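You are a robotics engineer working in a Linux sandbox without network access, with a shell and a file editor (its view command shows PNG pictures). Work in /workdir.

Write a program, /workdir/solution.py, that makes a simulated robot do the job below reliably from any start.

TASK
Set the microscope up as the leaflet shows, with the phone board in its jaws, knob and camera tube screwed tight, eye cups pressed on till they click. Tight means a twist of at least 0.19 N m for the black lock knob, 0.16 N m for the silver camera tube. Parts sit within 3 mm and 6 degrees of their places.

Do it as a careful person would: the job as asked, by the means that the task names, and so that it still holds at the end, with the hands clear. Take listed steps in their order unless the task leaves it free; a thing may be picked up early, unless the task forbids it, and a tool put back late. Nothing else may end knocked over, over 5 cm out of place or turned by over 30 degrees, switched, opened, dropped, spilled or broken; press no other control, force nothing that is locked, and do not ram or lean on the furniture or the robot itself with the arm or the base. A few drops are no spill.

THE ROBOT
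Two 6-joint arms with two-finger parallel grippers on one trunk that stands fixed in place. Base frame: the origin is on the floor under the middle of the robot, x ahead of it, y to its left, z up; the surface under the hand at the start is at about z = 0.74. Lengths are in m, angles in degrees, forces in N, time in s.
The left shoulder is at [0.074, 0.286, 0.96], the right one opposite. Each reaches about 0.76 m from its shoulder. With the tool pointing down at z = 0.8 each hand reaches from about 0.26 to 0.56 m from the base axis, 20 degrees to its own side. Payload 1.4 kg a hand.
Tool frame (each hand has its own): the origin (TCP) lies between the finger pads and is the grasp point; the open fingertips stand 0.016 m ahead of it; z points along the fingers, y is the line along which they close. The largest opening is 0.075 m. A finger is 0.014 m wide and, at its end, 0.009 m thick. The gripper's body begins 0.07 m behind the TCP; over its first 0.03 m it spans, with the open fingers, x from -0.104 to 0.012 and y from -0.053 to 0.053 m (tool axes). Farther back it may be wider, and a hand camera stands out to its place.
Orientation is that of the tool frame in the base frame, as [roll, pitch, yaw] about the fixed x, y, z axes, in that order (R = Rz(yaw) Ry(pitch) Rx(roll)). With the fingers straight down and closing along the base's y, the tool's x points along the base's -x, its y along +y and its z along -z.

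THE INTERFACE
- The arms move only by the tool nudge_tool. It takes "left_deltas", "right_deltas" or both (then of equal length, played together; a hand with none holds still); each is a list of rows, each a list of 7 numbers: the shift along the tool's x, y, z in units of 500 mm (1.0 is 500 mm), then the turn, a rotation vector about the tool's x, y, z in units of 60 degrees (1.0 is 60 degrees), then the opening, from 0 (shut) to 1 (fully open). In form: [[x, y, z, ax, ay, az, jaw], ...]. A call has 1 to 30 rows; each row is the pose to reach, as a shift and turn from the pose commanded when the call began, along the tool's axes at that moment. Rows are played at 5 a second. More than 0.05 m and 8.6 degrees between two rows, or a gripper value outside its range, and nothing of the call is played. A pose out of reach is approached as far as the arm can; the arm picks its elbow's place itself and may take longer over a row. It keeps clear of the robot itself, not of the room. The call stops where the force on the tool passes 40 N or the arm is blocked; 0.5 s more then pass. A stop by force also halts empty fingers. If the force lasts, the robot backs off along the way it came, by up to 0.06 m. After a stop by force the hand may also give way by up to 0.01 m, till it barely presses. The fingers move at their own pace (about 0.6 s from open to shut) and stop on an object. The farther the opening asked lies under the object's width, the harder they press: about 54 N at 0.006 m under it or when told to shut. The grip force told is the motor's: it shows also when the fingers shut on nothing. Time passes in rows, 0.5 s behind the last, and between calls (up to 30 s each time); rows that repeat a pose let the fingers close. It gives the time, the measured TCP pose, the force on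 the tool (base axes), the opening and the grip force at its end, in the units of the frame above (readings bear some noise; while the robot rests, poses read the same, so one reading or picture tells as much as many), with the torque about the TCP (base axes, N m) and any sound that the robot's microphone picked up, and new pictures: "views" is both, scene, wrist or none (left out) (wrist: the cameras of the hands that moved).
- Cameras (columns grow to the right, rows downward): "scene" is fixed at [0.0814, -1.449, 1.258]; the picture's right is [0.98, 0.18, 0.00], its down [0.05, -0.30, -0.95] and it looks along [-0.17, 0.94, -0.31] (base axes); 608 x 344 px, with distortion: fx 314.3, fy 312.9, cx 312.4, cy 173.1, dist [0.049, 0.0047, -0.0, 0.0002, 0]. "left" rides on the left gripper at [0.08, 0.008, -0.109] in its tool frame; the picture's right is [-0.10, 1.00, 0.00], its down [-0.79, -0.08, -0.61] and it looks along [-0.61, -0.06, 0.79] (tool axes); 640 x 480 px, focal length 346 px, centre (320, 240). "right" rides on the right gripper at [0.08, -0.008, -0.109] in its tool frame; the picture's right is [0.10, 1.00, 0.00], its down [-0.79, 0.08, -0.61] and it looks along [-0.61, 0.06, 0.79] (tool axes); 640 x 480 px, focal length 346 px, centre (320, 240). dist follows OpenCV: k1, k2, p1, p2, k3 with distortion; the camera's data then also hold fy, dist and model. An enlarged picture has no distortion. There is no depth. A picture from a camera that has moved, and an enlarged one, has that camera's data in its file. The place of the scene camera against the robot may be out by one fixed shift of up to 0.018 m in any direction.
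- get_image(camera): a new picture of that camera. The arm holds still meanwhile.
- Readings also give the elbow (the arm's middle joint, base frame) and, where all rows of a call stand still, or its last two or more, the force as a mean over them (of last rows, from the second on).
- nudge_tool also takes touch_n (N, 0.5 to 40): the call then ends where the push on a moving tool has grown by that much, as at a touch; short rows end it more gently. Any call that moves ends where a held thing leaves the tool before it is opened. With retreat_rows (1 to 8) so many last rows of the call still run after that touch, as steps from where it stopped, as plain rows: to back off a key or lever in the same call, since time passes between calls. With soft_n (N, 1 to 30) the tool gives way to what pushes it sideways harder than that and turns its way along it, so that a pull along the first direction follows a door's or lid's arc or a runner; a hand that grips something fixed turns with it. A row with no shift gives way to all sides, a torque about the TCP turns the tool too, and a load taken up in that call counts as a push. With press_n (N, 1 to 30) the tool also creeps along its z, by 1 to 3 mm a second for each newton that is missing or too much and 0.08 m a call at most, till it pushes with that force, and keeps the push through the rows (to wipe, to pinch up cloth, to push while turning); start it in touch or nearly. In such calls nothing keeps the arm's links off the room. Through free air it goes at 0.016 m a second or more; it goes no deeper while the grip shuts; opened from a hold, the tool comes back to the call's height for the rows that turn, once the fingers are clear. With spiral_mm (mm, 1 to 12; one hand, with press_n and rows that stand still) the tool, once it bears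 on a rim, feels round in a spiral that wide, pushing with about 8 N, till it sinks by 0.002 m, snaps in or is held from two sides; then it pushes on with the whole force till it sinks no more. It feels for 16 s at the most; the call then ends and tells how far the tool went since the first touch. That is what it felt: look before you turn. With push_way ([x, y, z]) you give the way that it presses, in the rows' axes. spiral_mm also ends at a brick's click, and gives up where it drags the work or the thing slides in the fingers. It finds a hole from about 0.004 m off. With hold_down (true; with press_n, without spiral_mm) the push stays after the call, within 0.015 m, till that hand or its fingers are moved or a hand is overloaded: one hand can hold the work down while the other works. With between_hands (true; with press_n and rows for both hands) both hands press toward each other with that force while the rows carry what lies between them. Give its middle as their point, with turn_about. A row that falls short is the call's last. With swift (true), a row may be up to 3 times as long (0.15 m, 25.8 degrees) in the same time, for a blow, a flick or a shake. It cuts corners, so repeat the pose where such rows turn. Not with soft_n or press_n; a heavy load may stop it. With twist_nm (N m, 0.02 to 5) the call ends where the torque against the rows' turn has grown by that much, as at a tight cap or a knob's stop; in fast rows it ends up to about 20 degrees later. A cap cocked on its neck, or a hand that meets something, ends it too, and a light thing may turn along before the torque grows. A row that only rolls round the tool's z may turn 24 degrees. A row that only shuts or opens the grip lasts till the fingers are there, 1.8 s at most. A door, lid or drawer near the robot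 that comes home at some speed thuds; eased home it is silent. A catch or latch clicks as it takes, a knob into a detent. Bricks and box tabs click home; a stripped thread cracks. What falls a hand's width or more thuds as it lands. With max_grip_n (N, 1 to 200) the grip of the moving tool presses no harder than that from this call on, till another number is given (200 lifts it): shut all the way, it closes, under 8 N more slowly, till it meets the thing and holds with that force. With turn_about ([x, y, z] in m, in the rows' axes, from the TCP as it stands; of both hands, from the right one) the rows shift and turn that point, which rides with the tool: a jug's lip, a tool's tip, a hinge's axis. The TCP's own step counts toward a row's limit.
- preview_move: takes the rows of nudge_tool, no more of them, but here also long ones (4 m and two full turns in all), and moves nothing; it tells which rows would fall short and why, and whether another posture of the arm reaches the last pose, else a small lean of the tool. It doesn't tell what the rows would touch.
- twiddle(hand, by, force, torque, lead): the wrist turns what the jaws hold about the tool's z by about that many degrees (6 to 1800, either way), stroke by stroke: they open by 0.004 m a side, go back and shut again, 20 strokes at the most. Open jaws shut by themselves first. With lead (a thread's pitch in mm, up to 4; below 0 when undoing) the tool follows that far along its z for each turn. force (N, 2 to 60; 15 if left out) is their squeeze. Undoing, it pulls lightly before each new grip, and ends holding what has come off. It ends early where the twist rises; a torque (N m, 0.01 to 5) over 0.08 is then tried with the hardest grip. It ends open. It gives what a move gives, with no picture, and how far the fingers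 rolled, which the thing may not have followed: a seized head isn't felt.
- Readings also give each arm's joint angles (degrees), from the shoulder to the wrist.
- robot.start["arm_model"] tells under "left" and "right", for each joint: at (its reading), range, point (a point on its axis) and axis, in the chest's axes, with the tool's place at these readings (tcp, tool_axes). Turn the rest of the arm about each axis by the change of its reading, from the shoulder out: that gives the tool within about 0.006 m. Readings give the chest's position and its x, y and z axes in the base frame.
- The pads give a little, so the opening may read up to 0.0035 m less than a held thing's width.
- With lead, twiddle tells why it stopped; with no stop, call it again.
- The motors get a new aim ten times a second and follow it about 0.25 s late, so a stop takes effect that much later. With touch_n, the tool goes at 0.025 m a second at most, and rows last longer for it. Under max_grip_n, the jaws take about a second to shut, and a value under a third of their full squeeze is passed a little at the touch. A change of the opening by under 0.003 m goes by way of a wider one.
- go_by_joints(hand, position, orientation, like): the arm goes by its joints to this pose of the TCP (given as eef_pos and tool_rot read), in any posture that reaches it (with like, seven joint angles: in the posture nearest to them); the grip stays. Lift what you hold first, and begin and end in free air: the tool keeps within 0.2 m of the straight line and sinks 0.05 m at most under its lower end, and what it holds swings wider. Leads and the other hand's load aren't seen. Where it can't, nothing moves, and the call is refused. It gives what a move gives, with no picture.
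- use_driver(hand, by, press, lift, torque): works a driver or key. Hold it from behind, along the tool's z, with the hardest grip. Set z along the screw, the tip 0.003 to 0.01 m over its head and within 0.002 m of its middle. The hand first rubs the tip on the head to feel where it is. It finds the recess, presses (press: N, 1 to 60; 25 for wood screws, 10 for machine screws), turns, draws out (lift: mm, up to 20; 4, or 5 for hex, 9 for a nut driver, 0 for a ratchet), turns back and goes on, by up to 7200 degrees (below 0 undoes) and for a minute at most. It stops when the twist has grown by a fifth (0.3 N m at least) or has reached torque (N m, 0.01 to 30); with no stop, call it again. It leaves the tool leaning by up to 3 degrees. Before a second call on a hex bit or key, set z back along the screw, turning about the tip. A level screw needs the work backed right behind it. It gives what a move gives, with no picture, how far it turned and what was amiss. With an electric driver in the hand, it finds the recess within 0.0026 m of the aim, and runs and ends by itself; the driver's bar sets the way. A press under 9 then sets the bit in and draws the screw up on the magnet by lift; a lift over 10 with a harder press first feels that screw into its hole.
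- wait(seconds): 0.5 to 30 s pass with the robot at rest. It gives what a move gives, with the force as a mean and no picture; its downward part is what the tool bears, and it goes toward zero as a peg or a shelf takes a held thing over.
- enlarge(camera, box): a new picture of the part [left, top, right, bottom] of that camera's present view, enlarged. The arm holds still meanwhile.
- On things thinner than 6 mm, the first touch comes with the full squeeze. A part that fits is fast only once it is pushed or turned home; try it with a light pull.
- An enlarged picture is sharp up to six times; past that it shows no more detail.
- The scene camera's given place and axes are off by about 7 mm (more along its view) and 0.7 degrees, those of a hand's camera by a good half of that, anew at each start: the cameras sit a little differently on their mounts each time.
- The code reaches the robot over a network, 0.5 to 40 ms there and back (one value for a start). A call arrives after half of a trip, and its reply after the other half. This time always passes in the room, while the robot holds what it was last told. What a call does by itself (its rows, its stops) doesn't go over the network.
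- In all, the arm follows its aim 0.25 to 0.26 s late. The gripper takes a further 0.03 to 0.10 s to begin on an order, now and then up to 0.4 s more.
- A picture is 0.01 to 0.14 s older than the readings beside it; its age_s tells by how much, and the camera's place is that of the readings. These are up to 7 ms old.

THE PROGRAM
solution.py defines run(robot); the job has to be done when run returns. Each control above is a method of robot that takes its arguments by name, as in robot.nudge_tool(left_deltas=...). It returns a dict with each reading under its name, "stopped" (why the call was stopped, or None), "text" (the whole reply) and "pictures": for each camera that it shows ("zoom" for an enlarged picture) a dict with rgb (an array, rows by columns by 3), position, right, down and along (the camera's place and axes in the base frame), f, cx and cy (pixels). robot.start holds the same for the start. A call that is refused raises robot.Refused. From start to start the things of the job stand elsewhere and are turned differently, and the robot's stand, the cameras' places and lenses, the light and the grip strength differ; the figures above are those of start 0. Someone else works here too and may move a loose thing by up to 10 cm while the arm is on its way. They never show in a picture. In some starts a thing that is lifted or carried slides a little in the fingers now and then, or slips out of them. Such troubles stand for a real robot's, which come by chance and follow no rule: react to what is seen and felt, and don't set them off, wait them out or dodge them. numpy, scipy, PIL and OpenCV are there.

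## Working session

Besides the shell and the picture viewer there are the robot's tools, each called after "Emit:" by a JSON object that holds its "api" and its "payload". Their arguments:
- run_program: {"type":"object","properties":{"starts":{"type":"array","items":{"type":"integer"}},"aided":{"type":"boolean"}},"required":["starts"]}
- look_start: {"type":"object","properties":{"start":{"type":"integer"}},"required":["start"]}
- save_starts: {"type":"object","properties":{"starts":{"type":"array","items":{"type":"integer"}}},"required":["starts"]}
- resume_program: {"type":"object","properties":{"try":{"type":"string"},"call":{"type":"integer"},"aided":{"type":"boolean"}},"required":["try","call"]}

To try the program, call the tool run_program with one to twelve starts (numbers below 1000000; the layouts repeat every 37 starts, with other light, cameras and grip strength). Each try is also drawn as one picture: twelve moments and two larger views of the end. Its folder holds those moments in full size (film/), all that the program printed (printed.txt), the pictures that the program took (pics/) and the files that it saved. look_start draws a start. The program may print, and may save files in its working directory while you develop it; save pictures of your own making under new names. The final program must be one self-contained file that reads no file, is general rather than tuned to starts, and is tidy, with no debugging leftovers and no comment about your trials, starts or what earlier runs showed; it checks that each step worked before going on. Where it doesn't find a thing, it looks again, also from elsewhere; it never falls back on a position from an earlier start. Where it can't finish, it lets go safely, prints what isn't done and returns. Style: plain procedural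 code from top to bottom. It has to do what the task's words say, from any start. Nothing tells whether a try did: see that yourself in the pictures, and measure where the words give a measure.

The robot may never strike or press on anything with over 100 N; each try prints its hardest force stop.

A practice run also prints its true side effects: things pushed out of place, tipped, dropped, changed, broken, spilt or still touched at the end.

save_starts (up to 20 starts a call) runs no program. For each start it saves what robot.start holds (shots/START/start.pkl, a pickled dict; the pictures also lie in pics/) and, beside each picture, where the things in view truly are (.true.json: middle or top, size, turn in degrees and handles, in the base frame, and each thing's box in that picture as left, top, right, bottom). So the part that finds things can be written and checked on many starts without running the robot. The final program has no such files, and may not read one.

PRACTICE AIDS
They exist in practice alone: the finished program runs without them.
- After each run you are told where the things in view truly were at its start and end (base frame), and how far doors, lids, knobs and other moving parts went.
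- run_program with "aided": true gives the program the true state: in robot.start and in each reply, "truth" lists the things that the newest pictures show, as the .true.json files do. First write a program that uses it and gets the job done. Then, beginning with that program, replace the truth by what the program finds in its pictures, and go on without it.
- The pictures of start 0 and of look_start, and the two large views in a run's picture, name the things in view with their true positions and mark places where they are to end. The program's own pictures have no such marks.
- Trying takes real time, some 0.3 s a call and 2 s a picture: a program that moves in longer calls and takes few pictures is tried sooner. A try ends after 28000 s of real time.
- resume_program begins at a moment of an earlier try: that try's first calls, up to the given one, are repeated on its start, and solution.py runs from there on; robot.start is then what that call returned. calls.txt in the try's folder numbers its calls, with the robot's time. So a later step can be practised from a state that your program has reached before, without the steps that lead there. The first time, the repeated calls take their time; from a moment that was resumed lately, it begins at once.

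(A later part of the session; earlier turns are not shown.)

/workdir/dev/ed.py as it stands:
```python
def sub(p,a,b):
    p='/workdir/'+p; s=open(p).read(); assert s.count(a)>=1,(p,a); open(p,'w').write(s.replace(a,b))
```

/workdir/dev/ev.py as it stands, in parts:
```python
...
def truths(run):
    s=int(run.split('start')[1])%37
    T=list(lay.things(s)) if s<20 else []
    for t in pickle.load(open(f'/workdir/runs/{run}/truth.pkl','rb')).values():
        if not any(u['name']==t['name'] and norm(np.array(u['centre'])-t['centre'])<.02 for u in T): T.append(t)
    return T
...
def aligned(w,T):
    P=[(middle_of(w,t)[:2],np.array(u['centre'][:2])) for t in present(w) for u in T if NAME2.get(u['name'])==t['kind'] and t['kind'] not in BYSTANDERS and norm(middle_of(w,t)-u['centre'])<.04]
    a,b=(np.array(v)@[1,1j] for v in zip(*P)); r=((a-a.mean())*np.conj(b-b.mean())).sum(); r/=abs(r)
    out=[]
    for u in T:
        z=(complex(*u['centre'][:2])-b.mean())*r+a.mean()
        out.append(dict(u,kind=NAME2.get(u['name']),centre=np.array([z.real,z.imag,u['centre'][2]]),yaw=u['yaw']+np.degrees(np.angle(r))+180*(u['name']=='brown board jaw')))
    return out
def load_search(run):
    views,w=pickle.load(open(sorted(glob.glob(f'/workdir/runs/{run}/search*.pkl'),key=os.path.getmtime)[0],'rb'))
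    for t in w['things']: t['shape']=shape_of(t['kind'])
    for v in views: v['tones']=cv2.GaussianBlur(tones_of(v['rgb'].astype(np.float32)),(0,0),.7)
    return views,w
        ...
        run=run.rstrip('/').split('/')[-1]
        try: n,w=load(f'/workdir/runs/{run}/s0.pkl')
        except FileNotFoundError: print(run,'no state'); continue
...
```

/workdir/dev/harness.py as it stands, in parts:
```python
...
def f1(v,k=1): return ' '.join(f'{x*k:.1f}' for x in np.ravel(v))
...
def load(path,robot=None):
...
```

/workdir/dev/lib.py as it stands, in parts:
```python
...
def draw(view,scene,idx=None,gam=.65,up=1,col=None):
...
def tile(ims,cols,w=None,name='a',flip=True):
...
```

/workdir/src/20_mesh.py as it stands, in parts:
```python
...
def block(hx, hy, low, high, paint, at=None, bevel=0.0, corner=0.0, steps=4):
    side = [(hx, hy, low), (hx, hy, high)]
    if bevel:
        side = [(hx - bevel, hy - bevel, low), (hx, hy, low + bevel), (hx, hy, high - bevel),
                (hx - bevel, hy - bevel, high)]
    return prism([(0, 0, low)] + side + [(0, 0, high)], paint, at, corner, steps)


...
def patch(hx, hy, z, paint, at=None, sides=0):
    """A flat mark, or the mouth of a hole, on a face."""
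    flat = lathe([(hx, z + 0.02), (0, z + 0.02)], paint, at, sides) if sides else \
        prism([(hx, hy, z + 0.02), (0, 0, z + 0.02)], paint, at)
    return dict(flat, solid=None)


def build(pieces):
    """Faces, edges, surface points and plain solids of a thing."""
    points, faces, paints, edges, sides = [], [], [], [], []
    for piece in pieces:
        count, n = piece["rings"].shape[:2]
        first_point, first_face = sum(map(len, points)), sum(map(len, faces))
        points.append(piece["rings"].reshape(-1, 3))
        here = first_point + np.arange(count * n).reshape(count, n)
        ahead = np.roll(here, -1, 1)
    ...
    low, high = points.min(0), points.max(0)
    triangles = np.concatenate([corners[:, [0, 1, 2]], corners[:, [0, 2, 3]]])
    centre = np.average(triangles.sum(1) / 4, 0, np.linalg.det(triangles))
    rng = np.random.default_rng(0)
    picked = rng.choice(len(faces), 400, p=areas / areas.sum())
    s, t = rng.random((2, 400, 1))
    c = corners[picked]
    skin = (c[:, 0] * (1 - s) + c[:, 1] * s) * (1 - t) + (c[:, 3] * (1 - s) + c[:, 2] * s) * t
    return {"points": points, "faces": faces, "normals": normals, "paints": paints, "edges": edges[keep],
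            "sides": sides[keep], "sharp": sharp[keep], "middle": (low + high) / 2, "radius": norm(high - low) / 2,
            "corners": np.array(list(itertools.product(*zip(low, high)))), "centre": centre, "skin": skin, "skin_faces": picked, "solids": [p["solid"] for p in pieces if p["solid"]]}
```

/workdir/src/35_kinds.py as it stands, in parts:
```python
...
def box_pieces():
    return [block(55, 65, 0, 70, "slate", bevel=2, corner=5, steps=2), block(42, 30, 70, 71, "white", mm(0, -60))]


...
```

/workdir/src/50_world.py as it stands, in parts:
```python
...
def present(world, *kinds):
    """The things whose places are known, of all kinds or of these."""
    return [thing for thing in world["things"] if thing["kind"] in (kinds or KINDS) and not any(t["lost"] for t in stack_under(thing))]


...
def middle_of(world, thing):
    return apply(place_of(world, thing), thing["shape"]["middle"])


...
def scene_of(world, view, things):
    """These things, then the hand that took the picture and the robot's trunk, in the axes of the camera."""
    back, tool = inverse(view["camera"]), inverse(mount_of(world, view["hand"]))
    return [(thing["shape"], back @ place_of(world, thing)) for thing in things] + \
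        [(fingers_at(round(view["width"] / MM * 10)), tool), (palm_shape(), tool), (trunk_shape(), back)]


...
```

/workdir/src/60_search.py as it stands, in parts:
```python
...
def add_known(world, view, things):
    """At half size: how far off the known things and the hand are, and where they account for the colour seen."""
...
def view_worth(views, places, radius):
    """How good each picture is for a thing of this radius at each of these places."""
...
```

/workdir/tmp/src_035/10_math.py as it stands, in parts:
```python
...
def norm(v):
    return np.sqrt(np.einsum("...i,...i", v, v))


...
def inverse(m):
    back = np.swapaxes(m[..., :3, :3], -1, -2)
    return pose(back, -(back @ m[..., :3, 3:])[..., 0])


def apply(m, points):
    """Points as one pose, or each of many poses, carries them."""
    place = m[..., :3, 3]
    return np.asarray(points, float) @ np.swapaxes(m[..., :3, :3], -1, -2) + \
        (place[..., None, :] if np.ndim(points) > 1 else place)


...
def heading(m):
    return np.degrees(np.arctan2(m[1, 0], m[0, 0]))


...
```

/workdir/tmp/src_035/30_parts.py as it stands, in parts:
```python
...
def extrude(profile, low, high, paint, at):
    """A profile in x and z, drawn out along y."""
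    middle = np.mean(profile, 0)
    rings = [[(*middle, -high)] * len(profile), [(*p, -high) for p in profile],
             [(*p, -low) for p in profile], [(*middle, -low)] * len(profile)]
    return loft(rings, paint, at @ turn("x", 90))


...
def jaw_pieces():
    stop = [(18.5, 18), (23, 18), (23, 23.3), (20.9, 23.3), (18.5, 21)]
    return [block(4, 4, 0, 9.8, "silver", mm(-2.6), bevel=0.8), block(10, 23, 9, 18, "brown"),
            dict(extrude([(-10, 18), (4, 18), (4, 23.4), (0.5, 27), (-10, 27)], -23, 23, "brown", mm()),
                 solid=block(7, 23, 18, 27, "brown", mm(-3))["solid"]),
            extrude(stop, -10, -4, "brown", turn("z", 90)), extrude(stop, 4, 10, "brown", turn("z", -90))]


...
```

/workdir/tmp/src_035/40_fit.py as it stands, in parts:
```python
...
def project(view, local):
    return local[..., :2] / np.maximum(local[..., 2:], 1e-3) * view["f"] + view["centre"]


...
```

```bash
cd /workdir; grep -n -A4 "def leaflet_pieces\|def box_pieces" src/*.py | cut -c1-200; python - <<'E'
import sys; sys.path.insert(0,'dev')
from ed import sub
sub('src/35_kinds.py','''    return [block(210, 148.5, 0, 4, "white", sheet @ mm(0, 148.5)), patch(32, 35, 4, "print", sheet @ mm(137.5, 47))] + \\''',
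'''    return [filling(block(210, 148.5, 0, 4, "white", sheet @ mm(0, 148.5)), block(212, 150, -130, 6, "white", sheet @ mm(0, 148.5))),
            patch(32, 35, 4, "print", sheet @ mm(137.5, 47))] + \\''')
sub('src/35_kinds.py','''    return [block(55, 65, 0, 70, "slate", bevel=2, corner=5, steps=2), block''','''    return [filling(block(55, 65, 0, 70, "slate", bevel=2, corner=5, steps=2), block(66, 76, 0, 80, "slate")),
            block''')
sub('src/30_parts.py','''            dict(extrude([(-10, 18), (4, 18), (4, 23.4), (0.5, 27), (-10, 27)], -23, 23, "brown", mm()),
                 solid=block(7, 23, 18, 27, "brown", mm(-3))["solid"]),''','''            filling(extrude([(-10, 18), (4, 18), (4, 23.4), (0.5, 27), (-10, 27)], -23, 23, "brown", mm()),
                    block(7, 23, 18, 27, "brown", mm(-3))),''')
sub('src/20_mesh.py','''def build(pieces):''','''def filling(piece, room):
    """A piece that looks like the first and takes up the room of the second."""
    return dict(piece, solid=room["solid"])


def build(pieces):''')
sub('src/20_mesh.py','''    return {"points": points, "faces": faces,''','''    solids = [piece["solid"] for piece in pieces if piece["solid"]]
    bounds = [apply(at, corner) for at, _, (x, y), *ends in solids for corner in itertools.product((-x, x), (-y, y), ends)]
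    return {"points": points, "faces": faces,''')
sub('src/20_mesh.py','''            "corners": np.array(list(itertools.product(*zip(low, high)))), "centre": centre, "skin": skin, "skin_faces": picked, "solids": [p["solid"] for p in pieces if p["solid"]]}''',
'''            "centre": centre, "skin": skin, "skin_faces": picked, "solids": solids, "corners": np.array(bounds)}''')
E
python - <<'E'
import sys; sys.path.insert(0,'/workdir/dev')
from ev import *
views,w=load_search('034_start6')
v=views[5]; add_known(w,v,present(w)); v2=views[11]; add_known(w,v2,present(w))
cv2.imwrite('tmp/a.png',np.hstack([np.uint8(cv2.pyrDown(u['rgb'])[...,::-1]*(1-.5*u['known'][...,None]*[1,1,0])) for u in (v,v2)]))
E
```

```text
src/35_kinds.py:15:def leaflet_pieces():
src/35_kinds.py-16-    sheet = turn("x", 60) @ mm(z=-4)
src/35_kinds.py-17-    return [block(210, 148.5, 0, 4, "white", sheet @ mm(0, 148.5)), patch(32, 35, 4, "print", sheet @ mm(137.5, 47))] + \
src/35_kinds.py-18-        [patch(31, 0, 4, "print", sheet @ mm(*at) @ np.diag([1, 0.55, 1, 1]), sides=4) for at in ((2, 30), (-159, 215))]
src/35_kinds.py-19-
--
src/35_kinds.py:25:def box_pieces():
src/35_kinds.py-26-    return [block(55, 65, 0, 70, "slate", bevel=2, corner=5, steps=2), block(42, 30, 70, 71, "white", mm(0, -60))]
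src/35_kinds.py-27-
src/35_kinds.py-28-
src/35_kinds.py-29-def stand_pieces():
```

View /workdir/tmp/a.png

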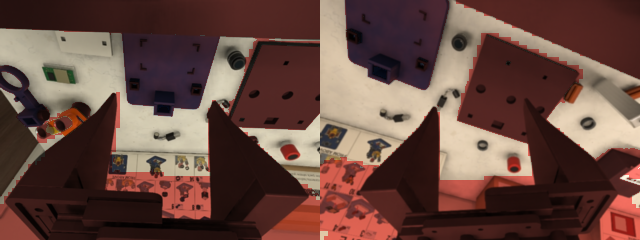

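Emit:
{"api": "run_program", "payload": {"starts": [1,6,8,11,12,13,14,15,16,17,18,19], "aided": true}}

```text
start 1: the program ran to its end; ended at 132 s after 49 calls; force stops 0; side effects: none; picture: runs/038_start1/film.png
truly, at the start (base frame, m): microscope base middle [0.484, -0.18, 0.773], turned -89.0 degrees; white stage plate middle [0.353, -0.365, 0.745], turned -102.0 degrees; brown board jaw middle [0.411, -0.035, 0.753], turned 11.0 degrees; spot lamp middle [0.703, 0.11, 0.749], turned -47.0 degrees; brown board jaw middle [0.496, 0.28, 0.753], turned -38.0 degrees; spot lamp middle [0.581, 0.09, 0.759], turned -88.0 degrees; green phone board middle [0.338, -0.482, 0.754], turned -85.0 degrees; square column middle [0.376, 0.349, 0.817], turned -122.0 degrees; black spacer sleeve middle [0.478, -0.503, 0.764], turned -52.0 degrees; blue focus arm middle [0.625, -0.518, 0.765], turned -66.0 degrees; binocular body middle [0.494, -0.364, 0.802], turned -72.0 degrees; eyepiece middle [0.391, 0.244, 0.766], turned 176.0 degrees; eyepiece middle [0.639, -0.114, 0.766], turned 116.0 degrees; red eyepiece camera middle [0.599, 0.18, 0.768], turned -11.0 degrees; black lock knob middle [0.619, -0.396, 0.749], turned -90.0 degrees; rubber eye cup middle [0.67, 0.373, 0.747], turned 56.0 degrees
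truly, at the end (base frame, m): microscope base middle [0.484, -0.18, 0.773], turned -89.0 degrees; white stage plate middle [0.353, -0.365, 0.745], turned -102.0 degrees; brown board jaw middle [0.411, -0.035, 0.753], turned 11.0 degrees; spot lamp middle [0.703, 0.11, 0.749], turned -47.0 degrees; spot lamp middle [0.581, 0.09, 0.759], turned -88.0 degrees; green phone board middle [0.338, -0.482, 0.754], turned -85.0 degrees; square column middle [0.376, 0.349, 0.817], turned -122.0 degrees; black spacer sleeve middle [0.478, -0.503, 0.764], turned -52.0 degrees; blue focus arm middle [0.625, -0.518, 0.765], turned -66.0 degrees; binocular body middle [0.494, -0.364, 0.802], turned -72.0 degrees; eyepiece middle [0.391, 0.244, 0.766], turned 176.0 degrees; eyepiece middle [0.639, -0.114, 0.766], turned 116.0 degrees; red eyepiece camera middle [0.599, 0.18, 0.768], turned -11.0 degrees; black lock knob middle [0.619, -0.396, 0.749], turned -90.0 degrees; rubber eye cup middle [0.447, 0.366, 0.747], turned -23.0 degrees; silver camera tube middle [0.709, 0.25, 0.757], turned -21.0 degrees

start 6: the program ran to its end; ended at 132 s after 49 calls; force stops 0; side effects: none; picture: runs/038_start6/film.png
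truly, at the start (base frame, m): microscope base middle [0.271, -0.123, 0.773], turned -93.0 degrees; white stage plate middle [0.215, -0.298, 0.745], turned -94.0 degrees; spot lamp middle [0.391, 0.021, 0.749], turned -66.0 degrees; spot lamp middle [0.495, -0.114, 0.749], turned 64.0 degrees; green phone board middle [0.296, -0.378, 0.754], turned -96.0 degrees; square column middle [0.214, 0.353, 0.817], turned -25.0 degrees; black spacer sleeve middle [0.572, -0.45, 0.764], turned 86.0 degrees; blue focus arm middle [0.36, -0.499, 0.765], turned -81.0 degrees; binocular body middle [0.407, -0.362, 0.802], turned -63.0 degrees; eyepiece middle [0.233, 0.015, 0.766], turned -110.0 degrees; eyepiece middle [0.513, 0.381, 0.766], turned -47.0 degrees; red eyepiece camera middle [0.517, 0.272, 0.768], turned 66.0 degrees; black lock knob middle [0.549, -0.357, 0.749], turned -89.0 degrees; rubber eye cup middle [0.508, 0.163, 0.747], turned -153.0 degrees; rubber eye cup middle [0.315, 0.397, 0.747], turned 133.0 degrees; silver camera tube middle [0.404, 0.37, 0.757], turned 132.0 degrees
truly, at the end (base frame, m): microscope base middle [0.271, -0.123, 0.773], turned -93.0 degrees; white stage plate middle [0.215, -0.298, 0.745], turned -94.0 degrees; spot lamp middle [0.391, 0.021, 0.749], turned -66.0 degrees; spot lamp middle [0.495, -0.114, 0.749], turned 64.0 degrees; green phone board middle [0.296, -0.378, 0.754], turned -96.0 degrees; square column middle [0.214, 0.353, 0.817], turned -25.0 degrees; black spacer sleeve middle [0.572, -0.45, 0.764], turned 86.0 degrees; blue focus arm middle [0.36, -0.499, 0.765], turned -81.0 degrees; binocular body middle [0.407, -0.362, 0.802], turned -63.0 degrees; eyepiece middle [0.233, 0.015, 0.766], turned -110.0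 degrees; eyepiece middle [0.513, 0.381, 0.766], turned -47.0 degrees; red eyepiece camera middle [0.517, 0.272, 0.768], turned 66.0 degrees; black lock knob middle [0.549, -0.357, 0.749], turned -89.0 degrees; rubber eye cup middle [0.508, 0.163, 0.747], turned -153.0 degrees; rubber eye cup middle [0.315, 0.397, 0.747], turned 133.0 degrees; silver camera tube middle [0.404, 0.37, 0.757], turned 132.0 degrees

start 8: the program ran to its end; ended at 131 s after 49 calls; force stops 0; side effects: none; picture: runs/038_start8/film.png
truly, at the start (base frame, m): microscope base middle [0.352, -0.013, 0.773], turned -93.0 degrees; white stage plate middle [0.25, -0.196, 0.745], turned -89.0 degrees; brown board jaw middle [0.302, 0.402, 0.753], turned -112.0 degrees; brown board jaw middle [0.37, 0.469, 0.753], turned 130.0 degrees; spot lamp middle [0.269, 0.133, 0.749], turned 115.0 degrees; green phone board middle [0.254, -0.359, 0.754], turned -106.0 degrees; square column middle [0.509, 0.034, 0.817], turned 93.0 degrees; black spacer sleeve middle [0.597, -0.013, 0.764], turned 175.0 degrees; blue focus arm middle [0.427, -0.4, 0.765], turned -86.0 degrees; binocular body middle [0.377, -0.23, 0.802], turned 7.0 degrees; eyepiece middle [0.579, 0.364, 0.766], turned 141.0 degrees; eyepiece middle [0.496, 0.156, 0.766], turned -32.0 degrees; red eyepiece camera middle [0.401, 0.136, 0.768], turned 7.0 degrees; black lock knob middle [0.467, -0.249, 0.749], turned -99.0 degrees; rubber eye cup middle [0.465, 0.43, 0.747], turned 149.0 degrees; silver camera tube middle [0.549, 0.267, 0.757], turned 96.0 degrees
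truly, at the end (base frame, m): microscope base middle [0.352, -0.013, 0.773], turned -93.0 degrees; white stage plate middle [0.25, -0.196, 0.745], turned -89.0 degrees; spot lamp middle [0.223, 0.304, 0.749], turned -90.0 degrees; brown board jaw middle [0.37, 0.469, 0.753], turned 130.0 degrees; spot lamp middle [0.269, 0.133, 0.749], turned 115.0 degrees; green phone board middle [0.254, -0.359, 0.754], turned -106.0 degrees; square column middle [0.509, 0.034, 0.817], turned 93.0 degrees; black spacer sleeve middle [0.597, -0.013, 0.764], turned 175.0 degrees; blue focus arm middle [0.427, -0.4, 0.765], turned -86.0 degrees; binocular body middle [0.377, -0.23, 0.802], turned 7.0 degrees; eyepiece middle [0.579, 0.364, 0.766], turned 141.0 degrees; eyepiece middle [0.496, 0.156, 0.766], turned -32.0 degrees; red eyepiece camera middle [0.401, 0.136, 0.768], turned 7.0 degrees; black lock knob middle [0.467, -0.249, 0.749], turned -99.0 degrees; rubber eye cup middle [0.567, 0.106, 0.747], turned -78.0 degrees; packing insert middle [0.37, 0.27, 0.75], turned -90.0 degrees

start 11: the program ran to its end; ended at 134 s after 50 calls; force stops 0; side effects: none; picture: runs/038_start11/film.png
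truly, at the start (base frame, m): microscope base middle [0.293, -0.092, 0.773], turned -90.0 degrees; white stage plate middle [0.304, -0.341, 0.745], turned 94.0 degrees; brown board jaw middle [0.303, 0.319, 0.753], turned -2.0 degrees; spot lamp middle [0.386, 0.331, 0.749], turned 110.0 degrees; brown board jaw middle [0.304, 0.398, 0.753], turned 122.0 degrees; spot lamp middle [0.478, 0.356, 0.749], turned -153.0 degrees; green phone board middle [0.295, -0.454, 0.754], turned -103.0 degrees; square column middle [0.541, 0.381, 0.817], turned -170.0 degrees; black spacer sleeve middle [0.447, -0.394, 0.764], turned 105.0 degrees; blue focus arm middle [0.61, -0.473, 0.765], turned 86.0 degrees; binocular body middle [0.43, -0.284, 0.802], turned -168.0 degrees; eyepiece middle [0.521, -0.06, 0.766], turned 152.0 degrees; eyepiece middle [0.567, 0.149, 0.766], turned 90.0 degrees; red eyepiece camera middle [0.448, -0.112, 0.768], turned -57.0 degrees; black lock knob middle [0.221, -0.24, 0.749], turned 34.0 degrees; rubber eye cup middle [0.526, 0.215, 0.747], turned -126.0 degrees
truly, at the end (base frame, m): microscope base middle [0.293, -0.092, 0.773], turned -90.0 degrees; white stage plate middle [0.304, -0.341, 0.745], turned 94.0 degrees; brown board jaw middle [0.303, 0.319, 0.753], turned -2.0 degrees; spot lamp middle [0.386, 0.331, 0.749], turned 110.0 degrees; brown board jaw middle [0.304, 0.398, 0.753], turned 122.0 degrees; spot lamp middle [0.478, 0.356, 0.749], turned -153.0 degrees; green phone board middle [0.295, -0.454, 0.754], turned -103.0 degrees; square column middle [0.541, 0.381, 0.817], turned -170.0 degrees; black spacer sleeve middle [0.447, -0.394, 0.764], turned 105.0 degrees; blue focus arm middle [0.61, -0.473, 0.765],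 turned 86.0 degrees; binocular body middle [0.43, -0.284, 0.802], turned -168.0 degrees; eyepiece middle [0.521, -0.06, 0.766], turned 152.0 degrees; eyepiece middle [0.567, 0.149, 0.766], turned 90.0 degrees; red eyepiece camera middle [0.448, -0.112, 0.768], turned -57.0 degrees; black lock knob middle [0.221, -0.24, 0.749], turned 34.0 degrees; rubber eye cup middle [0.526, 0.215, 0.747], turned -126.0 degrees

start 12: the program ran to its end; ended at 133 s after 49 calls; force stops 0; side effects: none; picture: runs/038_start12/film.png
truly, at the start (base frame, m): microscope base middle [0.521, -0.024, 0.773], turned 11.0 degrees; white stage plate middle [0.303, -0.203, 0.745], turned -98.0 degrees; brown board jaw middle [0.409, 0.391, 0.759], turned 102.0 degrees; spot lamp middle [0.579, 0.289, 0.749], turned 36.0 degrees; brown board jaw middle [0.585, 0.188, 0.753], turned 33.0 degrees; spot lamp middle [0.611, 0.417, 0.749], turned 0.0 degrees; green phone board middle [0.31, -0.396, 0.754], turned -64.0 degrees; square column middle [0.674, 0.3, 0.817], turned 122.0 degrees; black spacer sleeve middle [0.546, -0.26, 0.764], turned -29.0 degrees; blue focus arm middle [0.483, -0.45, 0.765], turned -82.0 degrees; binocular body middle [0.427, -0.247, 0.802], turned -47.0 degrees; eyepiece middle [0.32, 0.428, 0.766], turned -35.0 degrees; eyepiece middle [0.334, -0.033, 0.766], turned 149.0 degrees; red eyepiece camera middle [0.414, 0.229, 0.773], turned -88.0 degrees; black lock knob middle [0.636, -0.297, 0.749], turned 104.0 degrees; rubber eye cup middle [0.413, 0.394, 0.747], turned -65.0 degrees
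truly, at the end (base frame, m): microscope base middle [0.521, -0.024, 0.773], turned 11.0 degrees; white stage plate middle [0.303, -0.203, 0.745], turned -98.0 degrees; brown board jaw middle [0.409, 0.391, 0.759], turned 102.0 degrees; spot lamp middle [0.579, 0.289, 0.749], turned 36.0 degrees; brown board jaw middle [0.585, 0.188, 0.753], turned 33.0 degrees; spot lamp middle [0.611, 0.417, 0.749], turned 0.0 degrees; green phone board middle [0.31, -0.396, 0.754], turned -64.0 degrees; square column middle [0.674, 0.3, 0.817], turned 122.0 degrees; black spacer sleeve middle [0.546, -0.26, 0.764], turned -29.0 degrees; blue focus arm middle [0.483, -0.45, 0.765], turned -82.0 degrees; binocular body middle [0.427, -0.247, 0.802], turned -47.0 degrees; eyepiece middle [0.32, 0.428, 0.766], turned -35.0 degrees; eyepiece middle [0.334, -0.033, 0.766], turned 149.0 degrees; red eyepiece camera middle [0.414, 0.229, 0.773], turned -88.0 degrees; black lock knob middle [0.636, -0.297, 0.749], turned 104.0 degrees; rubber eye cup middle [0.413, 0.394, 0.747], turned -65.0 degrees

start 13: the program ran to its end; ended at 134 s after 49 calls; force stops 0; side effects: none; picture: runs/038_start13/film.png
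truly, at the start (base frame, m): microscope base middle [0.277, -0.158, 0.773], turned -94.0 degrees; white stage plate middle [0.248, -0.347, 0.745], turned -76.0 degrees; brown board jaw middle [0.309, 0.251, 0.755], turned 167.0 degrees; spot lamp middle [0.209, -0.028, 0.749], turned -85.0 degrees; brown board jaw middle [0.265, 0.331, 0.753], turned 67.0 degrees; spot lamp middle [0.486, 0.112, 0.749], turned 64.0 degrees; green phone board middle [0.283, -0.549, 0.754], turned -121.0 degrees; square column middle [0.459, -0.022, 0.817], turned -87.0 degrees; black spacer sleeve middle [0.499, -0.095, 0.764], turned -136.0 degrees; blue focus arm middle [0.477, -0.474, 0.765], turned -84.0 degrees; binocular body middle [0.479, -0.344, 0.802], turned 53.0 degrees; eyepiece middle [0.519, 0.272, 0.766], turned 122.0 degrees; eyepiece middle [0.433, -0.131, 0.766], turned -100.0 degrees; red eyepiece camera middle [0.222, 0.272, 0.768], turned -13.0 degrees; black lock knob middle [0.355, -0.309, 0.749], turned -69.0 degrees; rubber eye cup middle [0.351, 0.391, 0.747], turned -17.0 degrees
truly, at the end (base frame, m): microscope base middle [0.277, -0.158, 0.773], turned -94.0 degrees; white stage plate middle [0.248, -0.347, 0.745], turned -76.0 degrees; brown board jaw middle [0.309, 0.251, 0.755], turned 167.0 degrees; spot lamp middle [0.209, -0.028, 0.749], turned -85.0 degrees; brown board jaw middle [0.265, 0.331, 0.753], turned 67.0 degrees; spot lamp middle [0.486, 0.112, 0.749], turned 64.0 degrees; green phone board middle [0.283, -0.549, 0.754], turned -121.0 degrees; square column middle [0.459, -0.022, 0.817], turned -87.0 degrees; black spacer sleeve middle [0.499, -0.095, 0.764], turned -136.0 degrees; blue focus arm middle [0.477, -0.474, 0.765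], turned -84.0 degrees; binocular body middle [0.479, -0.344, 0.802], turned 53.0 degrees; eyepiece middle [0.519, 0.272, 0.766], turned 122.0 degrees; eyepiece middle [0.433, -0.131, 0.766], turned -100.0 degrees; red eyepiece camera middle [0.222, 0.272, 0.768], turned -13.0 degrees; black lock knob middle [0.355, -0.309, 0.749], turned -69.0 degrees; rubber eye cup middle [0.351, 0.391, 0.747], turned -17.0 degrees

start 14: the program ran to its end; ended at 135 s after 50 calls; force stops 0; side effects: none; picture: runs/038_start14/film.png
truly, at the start (base frame, m): microscope base middle [0.415, -0.187, 0.773], turned -121.0 degrees; white stage plate middle [0.258, -0.428, 0.745], turned -82.0 degrees; brown board jaw middle [0.223, 0.089, 0.75], turned -60.0 degrees; spot lamp middle [0.534, 0.229, 0.749], turned 177.0 degrees; brown board jaw middle [0.228, -0.005, 0.75], turned -149.0 degrees; spot lamp middle [0.6, -0.198, 0.749], turned -150.0 degrees; green phone board middle [0.265, -0.552, 0.754], turned -66.0 degrees; square column middle [0.455, 0.07, 0.822], turned -90.0 degrees; black spacer sleeve middle [0.565, -0.376, 0.764], turned 5.0 degrees; blue focus arm middle [0.508, -0.566, 0.765], turned 44.0 degrees; binocular body middle [0.381, -0.402, 0.802], turned -2.0 degrees; eyepiece middle [0.429, 0.209, 0.766], turned 109.0 degrees; eyepiece middle [0.608, 0.053, 0.766], turned 37.0 degrees; red eyepiece camera middle [0.37, 0.07, 0.773], turned -90.0 degrees; black lock knob middle [0.386, -0.511, 0.749], turned -98.0 degrees; rubber eye cup middle [0.361, 0.225, 0.747], turned -170.0 degrees
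truly, at the end (base frame, m): microscope base middle [0.415, -0.187, 0.773], turned -121.0 degrees; white stage plate middle [0.258, -0.428, 0.745], turned -82.0 degrees; brown board jaw middle [0.223, 0.089, 0.75], turned -60.0 degrees; spot lamp middle [0.534, 0.229, 0.749], turned 177.0 degrees; brown board jaw middle [0.228, -0.005, 0.75], turned -149.0 degrees; spot lamp middle [0.6, -0.198, 0.749], turned -150.0 degrees; green phone board middle [0.265, -0.552, 0.754], turned -66.0 degrees; square column middle [0.455, 0.07, 0.822], turned -90.0 degrees; black spacer sleeve middle [0.565, -0.376, 0.764], turned 5.0 degrees; blue focus arm middle [0.508, -0.566, 0.765], turned 44.0 degrees; binocular body middle [0.381, -0.402, 0.802], turned -2.0 degrees; eyepiece middle [0.429, 0.209, 0.766], turned 109.0 degrees; eyepiece middle [0.608, 0.053, 0.766], turned 37.0 degrees; red eyepiece camera middle [0.37, 0.07, 0.773], turned -90.0 degrees; black lock knob middle [0.386, -0.511, 0.749], turned -98.0 degrees; rubber eye cup middle [0.361, 0.225, 0.747], turned -170.0 degrees

start 15: the program ran to its end; ended at 135 s after 50 calls; force stops 0; side effects: none; picture: runs/038_start15/film.png
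truly, at the start (base frame, m): microscope base middle [0.285, -0.097, 0.773], turned -92.0 degrees; white stage plate middle [0.27, -0.292, 0.745], turned -49.0 degrees; spot lamp middle [0.485, 0.193, 0.749], turned 44.0 degrees; brown board jaw middle [0.445, -0.074, 0.753], turned -144.0 degrees; spot lamp middle [0.503, 0.081, 0.749], turned -1.0 degrees; green phone board middle [0.291, -0.409, 0.754], turned -83.0 degrees; square column middle [0.18, 0.132, 0.817], turned -14.0 degrees; black spacer sleeve middle [0.532, -0.127, 0.764], turned -121.0 degrees; blue focus arm middle [0.423, -0.492, 0.765], turned -88.0 degrees; binocular body middle [0.411, -0.319, 0.802], turned -112.0 degrees; eyepiece middle [0.365, 0.323, 0.766], turned 0.0 degrees; eyepiece middle [0.46, -0.003, 0.766], turned -123.0 degrees; red eyepiece camera middle [0.246, 0.047, 0.768], turned -102.0 degrees; black lock knob middle [0.461, -0.185, 0.749], turned 111.0 degrees; rubber eye cup middle [0.356, 0.404, 0.747], turned -167.0 degrees; silver camera tube middle [0.296, 0.403, 0.757], turned -60.0 degrees
truly, at the end (base frame, m): microscope base middle [0.285, -0.097, 0.773], turned -92.0 degrees; white stage plate middle [0.27, -0.292, 0.745], turned -49.0 degrees; spot lamp middle [0.485, 0.193, 0.749], turned 44.0 degrees; brown board jaw middle [0.445, -0.074, 0.753], turned -144.0 degrees; spot lamp middle [0.503, 0.081, 0.749], turned -1.0 degrees; green phone board middle [0.291, -0.409, 0.754], turned -83.0 degrees; square column middle [0.18, 0.132, 0.817], turned -14.0 degrees; black spacer sleeve middle [0.532, -0.127, 0.764], turned -121.0 degrees; blue focus arm middle [0.423, -0.492, 0.765], turned -88.0 degrees; binocular body middle [0.411, -0.319, 0.802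], turned -112.0 degrees; eyepiece middle [0.365, 0.323, 0.766], turned 0.0 degrees; eyepiece middle [0.46, -0.003, 0.766], turned -123.0 degrees; red eyepiece camera middle [0.246, 0.047, 0.768], turned -102.0 degrees; black lock knob middle [0.461, -0.185, 0.749], turned 111.0 degrees; rubber eye cup middle [0.565, 0.29, 0.747], turned -123.0 degrees; packing insert middle [0.32, 0.17, 0.75], turned -90.0 degrees

start 16: the program ran to its end; ended at 132 s after 49 calls; force stops 0; side effects: none; picture: runs/038_start16/film.png
truly, at the start (base frame, m): microscope base middle [0.398, -0.129, 0.773], turned 82.0 degrees; white stage plate middle [0.247, -0.326, 0.745], turned -45.0 degrees; brown board jaw middle [0.377, 0.43, 0.753], turned 166.0 degrees; spot lamp middle [0.422, 0.409, 0.749], turned 93.0 degrees; brown board jaw middle [0.311, 0.199, 0.765], turned 21.0 degrees; green phone board middle [0.228, -0.531, 0.754], turned -73.0 degrees; square column middle [0.474, 0.098, 0.817], turned 63.0 degrees; black spacer sleeve middle [0.487, -0.375, 0.764], turned 83.0 degrees; blue focus arm middle [0.609, -0.48, 0.765], turned 83.0 degrees; binocular body middle [0.384, -0.397, 0.802], turned 4.0 degrees; eyepiece middle [0.529, 0.084, 0.766], turned 66.0 degrees; eyepiece middle [0.385, -0.306, 0.766], turned -162.0 degrees; black lock knob middle [0.448, -0.289, 0.749], turned 73.0 degrees; rubber eye cup middle [0.49, 0.153, 0.747], turned 78.0 degrees; rubber eye cup middle [0.349, 0.324, 0.747], turned -2.0 degrees; silver camera tube middle [0.29, 0.332, 0.757], turned -115.0 degrees
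truly, at the end (base frame, m): microscope base middle [0.398, -0.129, 0.773], turned 82.0 degrees; white stage plate middle [0.247, -0.326, 0.745], turned -45.0 degrees; brown board jaw middle [0.377, 0.43, 0.753], turned 166.0 degrees; spot lamp middle [0.422, 0.409, 0.749], turned 93.0 degrees; brown board jaw middle [0.311, 0.199, 0.765], turned 21.0 degrees; spot lamp middle [0.19, -0.012, 0.749], turned 116.0 degrees; green phone board middle [0.228, -0.531, 0.754], turned -73.0 degrees; square column middle [0.474, 0.098, 0.817], turned 63.0 degrees; black spacer sleeve middle [0.487, -0.375, 0.764], turned 83.0 degrees; blue focus arm middle [0.609, -0.48, 0.765], turned 83.0 degrees; binocular body middle [0.384, -0.397, 0.802], turned 4.0 degrees; eyepiece middle [0.529, 0.084, 0.766], turned 66.0 degrees; eyepiece middle [0.385, -0.306, 0.766], turned -162.0 degrees; black lock knob middle [0.448, -0.289, 0.749], turned 73.0 degrees; rubber eye cup middle [0.49, 0.153, 0.747], turned 78.0 degrees; rubber eye cup middle [0.349, 0.324, 0.747], turned -2.0 degrees

start 17: the program ran to its end; ended at 130 s after 49 calls; force stops 0; side effects: none; picture: runs/038_start17/film.png
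truly, at the start (base frame, m): microscope base middle [0.411, -0.057, 0.773], turned -89.0 degrees; white stage plate middle [0.392, -0.241, 0.745], turned 84.0 degrees; brown board jaw middle [0.321, 0.08, 0.753], turned -63.0 degrees; spot lamp middle [0.565, 0.061, 0.749], turned 23.0 degrees; brown board jaw middle [0.351, 0.442, 0.753], turned 111.0 degrees; spot lamp middle [0.634, -0.014, 0.749], turned -76.0 degrees; green phone board middle [0.341, -0.366, 0.754], turned -119.0 degrees; square column middle [0.618, 0.162, 0.817], turned -123.0 degrees; black spacer sleeve middle [0.636, -0.227, 0.764], turned 10.0 degrees; blue focus arm middle [0.491, -0.438, 0.765], turned -74.0 degrees; binocular body middle [0.509, -0.244, 0.802], turned -159.0 degrees; eyepiece middle [0.694, 0.284, 0.766], turned -20.0 degrees; eyepiece middle [0.584, 0.265, 0.766], turned -112.0 degrees; red eyepiece camera middle [0.569, -0.098, 0.768], turned -108.0 degrees; black lock knob middle [0.43, -0.345, 0.749], turned -90.0 degrees; rubber eye cup middle [0.459, 0.502, 0.747], turned 33.0 degrees
truly, at the end (base frame, m): microscope base middle [0.411, -0.057, 0.773], turned -89.0 degrees; white stage plate middle [0.392, -0.241, 0.745], turned 84.0 degrees; brown board jaw middle [0.321, 0.08, 0.753], turned -63.0 degrees; spot lamp middle [0.565, 0.061, 0.749], turned 23.0 degrees; brown board jaw middle [0.351, 0.442, 0.753], turned 111.0 degrees; spot lamp middle [0.634, -0.014, 0.749], turned -76.0 degrees; square column middle [0.618, 0.162, 0.817], turned -123.0 degrees; black spacer sleeve middle [0.636, -0.227, 0.764], turned 10.0 degrees; blue focus arm middle [0.491, -0.438, 0.765], turned -74.0 degrees; binocular body middle [0.509, -0.244, 0.802], turned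 -159.0 degrees; eyepiece middle [0.694, 0.284, 0.766], turned -20.0 degrees; eyepiece middle [0.584, 0.265, 0.766], turned -112.0 degrees; red eyepiece camera middle [0.569, -0.098, 0.768], turned -108.0 degrees; black lock knob middle [0.43, -0.345, 0.749], turned -90.0 degrees; rubber eye cup middle [0.459, 0.502, 0.747], turned 33.0 degrees; rubber eye cup middle [0.412, 0.39, 0.747], turned -179.0 degrees

start 18: the program ran to its end; ended at 130 s after 49 calls; force stops 0; side effects: none; picture: runs/038_start18/film.png
truly, at the start (base frame, m): microscope base middle [0.378, -0.101, 0.773], turned -93.0 degrees; white stage plate middle [0.375, -0.298, 0.745], turned -120.0 degrees; brown board jaw middle [0.3, 0.402, 0.753], turned -120.0 degrees; spot lamp middle [0.445, 0.421, 0.749], turned -21.0 degrees; brown board jaw middle [0.408, 0.371, 0.753], turned -131.0 degrees; spot lamp middle [0.596, -0.016, 0.749], turned 178.0 degrees; green phone board middle [0.299, -0.428, 0.754], turned -89.0 degrees; square column middle [0.339, 0.317, 0.817], turned -63.0 degrees; black spacer sleeve middle [0.601, -0.108, 0.764], turned -52.0 degrees; blue focus arm middle [0.489, -0.494, 0.765], turned -102.0 degrees; binocular body middle [0.575, -0.355, 0.802], turned -85.0 degrees; eyepiece middle [0.608, 0.204, 0.766], turned 39.0 degrees; eyepiece middle [0.567, -0.176, 0.766], turned 18.0 degrees; red eyepiece camera middle [0.602, 0.126, 0.768], turned -84.0 degrees; black lock knob middle [0.506, -0.25, 0.749], turned -85.0 degrees; rubber eye cup middle [0.551, 0.335, 0.747], turned 54.0 degrees
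truly, at the end (base frame, m): microscope base middle [0.378, -0.101, 0.773], turned -93.0 degrees; white stage plate middle [0.375, -0.298, 0.745], turned -120.0 degrees; brown board jaw middle [0.3, 0.402, 0.753], turned -120.0 degrees; spot lamp middle [0.445, 0.421, 0.749], turned -21.0 degrees; brown board jaw middle [0.408, 0.371, 0.753], turned -131.0 degrees; spot lamp middle [0.596, -0.016, 0.749], turned 178.0 degrees; square column middle [0.339, 0.317, 0.817], turned -63.0 degrees; black spacer sleeve middle [0.601, -0.108, 0.764], turned -52.0 degrees; blue focus arm middle [0.489, -0.494, 0.765], turned -102.0 degrees; binocular body middle [0.575, -0.355, 0.802], turned -85.0 degrees; eyepiece middle [0.608, 0.204, 0.766], turned 39.0 degrees; eyepiece middle [0.567, -0.176, 0.766], turned 18.0 degrees; red eyepiece camera middle [0.602, 0.126, 0.768], turned -84.0 degrees; black lock knob middle [0.506, -0.25, 0.749], turned -85.0 degrees; rubber eye cup middle [0.551, 0.335, 0.747], turned 54.0 degrees; rubber eye cup middle [0.282, 0.343, 0.747], turned -78.0 degrees

start 19: the program ran to its end; ended at 131 s after 49 calls; force stops 0; side effects: none; picture: runs/038_start19/film.png
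truly, at the start (base frame, m): microscope base middle [0.373, -0.164, 0.773], turned -179.0 degrees; white stage plate middle [0.26, -0.342, 0.745], turned -89.0 degrees; brown board jaw middle [0.498, 0.184, 0.758], turned 103.0 degrees; spot lamp middle [0.449, 0.335, 0.749], turned -111.0 degrees; brown board jaw middle [0.566, 0.067, 0.753], turned -42.0 degrees; spot lamp middle [0.563, -0.048, 0.749], turned 21.0 degrees; green phone board middle [0.286, -0.474, 0.754], turned -75.0 degrees; square column middle [0.597, 0.159, 0.817], turned -134.0 degrees; black spacer sleeve middle [0.551, -0.306, 0.764], turned 125.0 degrees; blue focus arm middle [0.42, -0.51, 0.765], turned -149.0 degrees; binocular body middle [0.447, -0.353, 0.802], turned -82.0 degrees; eyepiece middle [0.238, 0.103, 0.766], turned -42.0 degrees; eyepiece middle [0.51, -0.147, 0.766], turned 87.0 degrees; red eyepiece camera middle [0.289, 0.399, 0.768], turned -150.0 degrees; black lock knob middle [0.626, -0.524, 0.749], turned -95.0 degrees; rubber eye cup middle [0.539, 0.195, 0.747], turned -164.0 degrees
truly, at the end (base frame, m): microscope base middle [0.373, -0.164, 0.773], turned -179.0 degrees; white stage plate middle [0.26, -0.342, 0.745], turned -89.0 degrees; brown board jaw middle [0.498, 0.184, 0.758], turned 103.0 degrees; spot lamp middle [0.449, 0.335, 0.749], turned -111.0 degrees; brown board jaw middle [0.566, 0.067, 0.753], turned -42.0 degrees; spot lamp middle [0.563, -0.048, 0.749], turned 21.0 degrees; green phone board middle [0.286, -0.474, 0.754], turned -75.0 degrees; square column middle [0.597, 0.159, 0.817], turned -134.0 degrees; black spacer sleeve middle [0.551, -0.306, 0.764], turned 125.0 degrees; blue focus arm middle [0.42, -0.51, 0.765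], turned -149.0 degrees; binocular body middle [0.447, -0.353, 0.802], turned -82.0 degrees; eyepiece middle [0.238, 0.103, 0.766], turned -42.0 degrees; eyepiece middle [0.51, -0.147, 0.766], turned 87.0 degrees; red eyepiece camera middle [0.289, 0.399, 0.768], turned -150.0 degrees; black lock knob middle [0.626, -0.524, 0.749], turned -95.0 degrees; rubber eye cup middle [0.539, 0.195, 0.747], turned -164.0 degrees
```

```bash
cd /workdir
python dev/ev.py 038_start{1,6,8,11,12,13,14,15,16,17,18,19}; grep -h "STATE" runs/038_*/log.txt | cut -c1-100
```

```text
038_start1 jaw d -2.3 2.2 -0.2 dyaw 1 tilt 17/0 at 415.3 -44.0; lamp d 5.4 -0.7 -9.9 dyaw -3 tilt 64/52 at 596.2 73.6
038_start6 
038_start8 
038_start11 jaw d -1.0 2.3 -4.1 dyaw -2 tilt 41/0 at 318.4 396.6
038_start12 LOST cup
038_start13 
038_start14 LOST carton; cup? d 93.1 42.8 0.4 dyaw 5 tilt 0/0 at 464.6 263.0
038_start15 jaw? d -229.5 488.0 0.1 dyaw 141 tilt 0/0 at 216.4 416.6; LOST eyepiece
038_start16 LOST column; jaw d 0.3 4.1 8.2 dyaw -1 tilt 18/0 at 311.6 205.7
038_start17 
038_start18 LOST sleeve
038_start19 jaw d -1.4 -0.1 -3.5 dyaw 16 tilt 26/35 at 503.4 184.0
[49 666s] STATE s0 missing []
[50 655s] STATE s0 missing []
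[49 643s] STATE s0 missing ['cup']
[49 679s] STATE s0 missing []
[50 679s] STATE s0 missing ['carton']
[50 680s] STATE s0 missing ['eyepiece']
[49 631s] STATE s0 missing ['column']
[49 646s] STATE s0 missing []
[49 636s] STATE s0 missing ['sleeve']
[49 633s] STATE s0 missing []
[49 640s] STATE s0 missing []
[49 653s] STATE s0 missing []
```

```bash
cd /workdir; cat > dev/at.py <<'E'
"""at.py RUN:x,y[:kind] .. : crops of survey views round a place with the final belief drawn"""
import sys; sys.path.insert(0,'/workdir/dev')
from ev import *
rows=[]
for a in sys.argv[1:]:
    run,xy=a.split(':')[:2]; views,w0=load_search(run); w=load(f'/workdir/runs/{run}/s0.pkl')[1]
    T=aligned(w,truths(run)); p=np.r_[eval(xy),.76]; p=min((u['centre'] for u in T),key=lambda c:norm(c-p)) if len(a.split(':'))<3 else p
    for v in views: add_known(w0,v,present(w0))
    worth=view_worth(views,p[None],.03)[:,0]; row=[]
    for k in np.argsort(-worth)[:5]:
        v=views[k]; l=apply(inverse(v['camera']),p); c=project(v,l); r=int(v['f']*.07/l[2])
        th=[t for t in present(w) if norm(middle_of(w,t)-p)<.25]
        im=draw(v,scene_of(w,v,th),range(len(th)),up=2); im=cv2.getRectSubPix(im,(4*r,4*r),tuple(map(float,2*c)))
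        im=cv2.resize(im,(220,220),interpolation=cv2.INTER_AREA); cv2.putText(im,f'{k} {worth[k]:.1f}',(2,12),0,.4,(0,0,255),1); row.append(im)
    rows.append(np.hstack(row))
cv2.imwrite('tmp/a.png',np.vstack(rows))
E
python dev/at.py 038_start15:.46,0 038_start16:.474,.098 038_start18:.6,-.108 038_start11:.304,.398 038_start16:.311,.199
```

```text
(no output)
```

View /workdir/tmp/a.png

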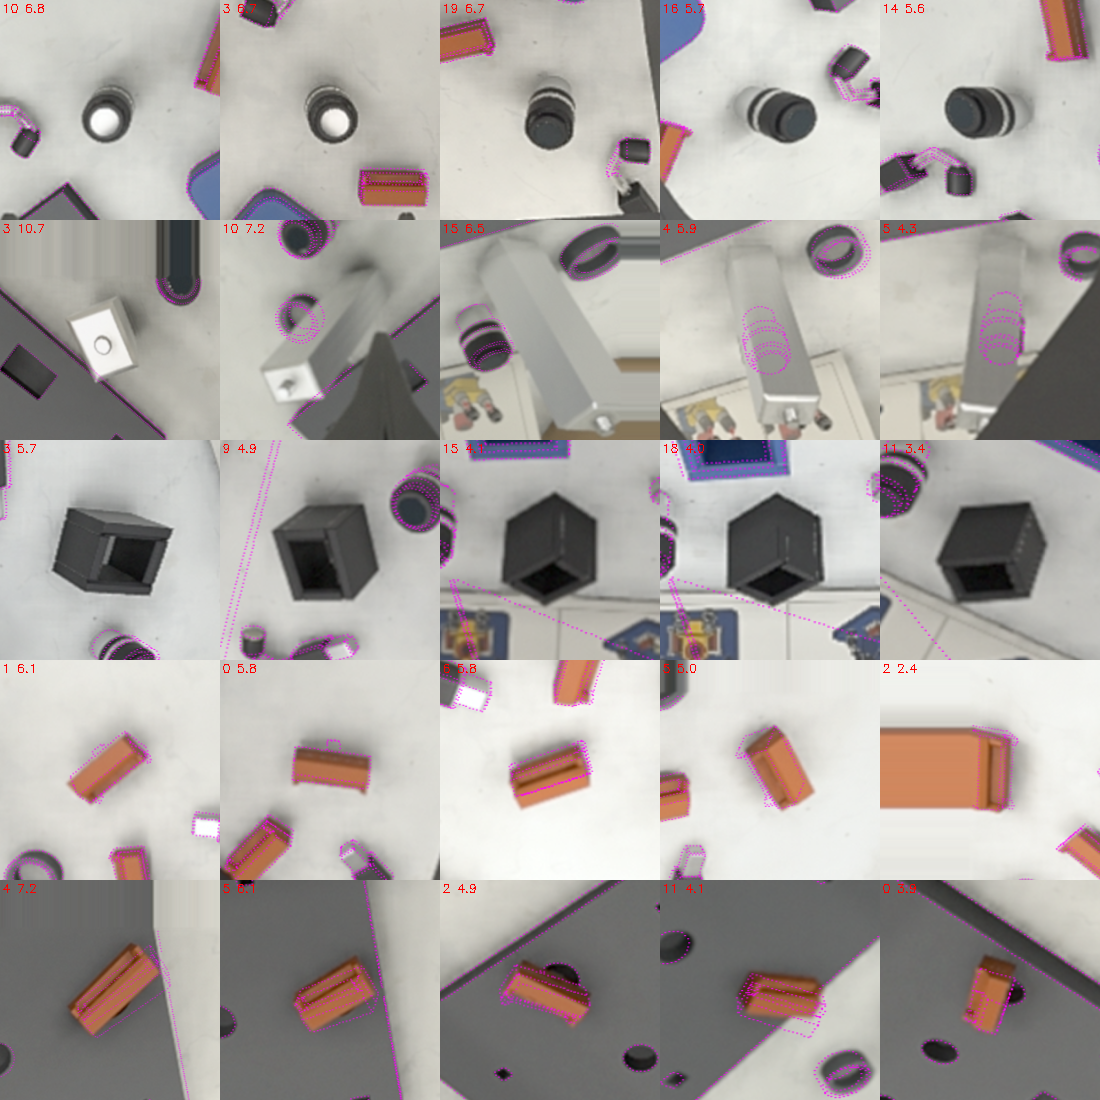

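```bash
cd /workdir; python - <<'E'
import sys; sys.path.insert(0,'/workdir/dev')
from ev import *
ims=[]
for s in (1,6,8,11,12,13,14,15,16,17,18,19):
    views,w=load_search(f'038_start{s}'); tr=present(w,'tray')[0]['at']
    print(s,'tray',f1(tr[:2,3],1e3),f1(heading(tr)),*[(t['kind'],f1(t['at'][:2,3]-tr[:2,3],1e3),f1(heading(t['at']))) for t in present(w,*BYSTANDERS)])
    v=views[4]; th=present(w,*BYSTANDERS)
    ims.append((s,draw(v,scene_of(w,v,th),range(len(th)))))
tile(ims,4,380)
E
```

```text
1 tray 479.7 108.3 -91.5 ('leaflet', '226.4 -330.7', '-89.0') ('carton', '393.8 229.8', '-74.8') ('box', '106.0 411.0', '-95.4')
6 tray 320.8 165.0 -91.2 ('leaflet', '278.7 -313.4', '-95.0') ('carton', '421.7 225.3', '86.2') ('box', '99.9 410.2', '-92.2')
8 tray 362.1 276.0 -89.6 ('leaflet', '290.5 -275.8', '-82.9') ('carton', '416.5 236.0', '-92.4') ('box', '89.4 413.8', '-91.4')
11 tray 333.3 166.8 -90.5 ('leaflet', '381.4 673.5', '-130.4') ('carton', '417.6 226.9', '86.6') ('box', '100.5 415.2', '-102.0')
12 tray 425.1 227.8 -89.0 ('leaflet', '496.4 -471.9', '-13.8') ('carton', '412.1 195.7', '-95.8') ('box', '116.7 404.7', '-92.2')
13 tray 313.6 118.3 -90.3 ('leaflet', '505.4 -647.6', '36.6') ('carton', '409.4 226.0', '84.0') ('box', '94.8 414.1', '-91.2')
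14 tray 378.2 66.5 -90.8 ('leaflet', '582.8 -330.1', '122.6') ('box', '99.1 411.2', '-92.7')
15 tray 318.3 172.4 -89.6 ('leaflet', '331.5 634.1', '-131.3') ('carton', '420.0 235.2', '-92.5') ('box', '87.8 411.6', '-90.8')
16 tray 320.3 123.6 -89.2 ('leaflet', '569.0 -307.2', '25.7') ('carton', '415.3 233.4', '-92.7') ('box', '87.2 413.7', '-90.1')
17 tray 414.7 220.0 -90.4 ('leaflet', '495.3 -232.1', '127.0') ('carton', '492.3 -31.2', '-18.6') ('box', '98.7 415.9', '-93.2')
18 tray 403.1 174.0 -89.8 ('leaflet', '394.4 -208.9', '47.2') ('carton', '393.9 166.6', '-178.4') ('box', '91.6 412.3', '-91.0')
19 tray 376.7 120.2 -89.7 ('leaflet', '292.8 -396.2', '-81.0') ('carton', '410.5 229.9', '85.7') ('box', '91.1 425.9', '-86.9')
```

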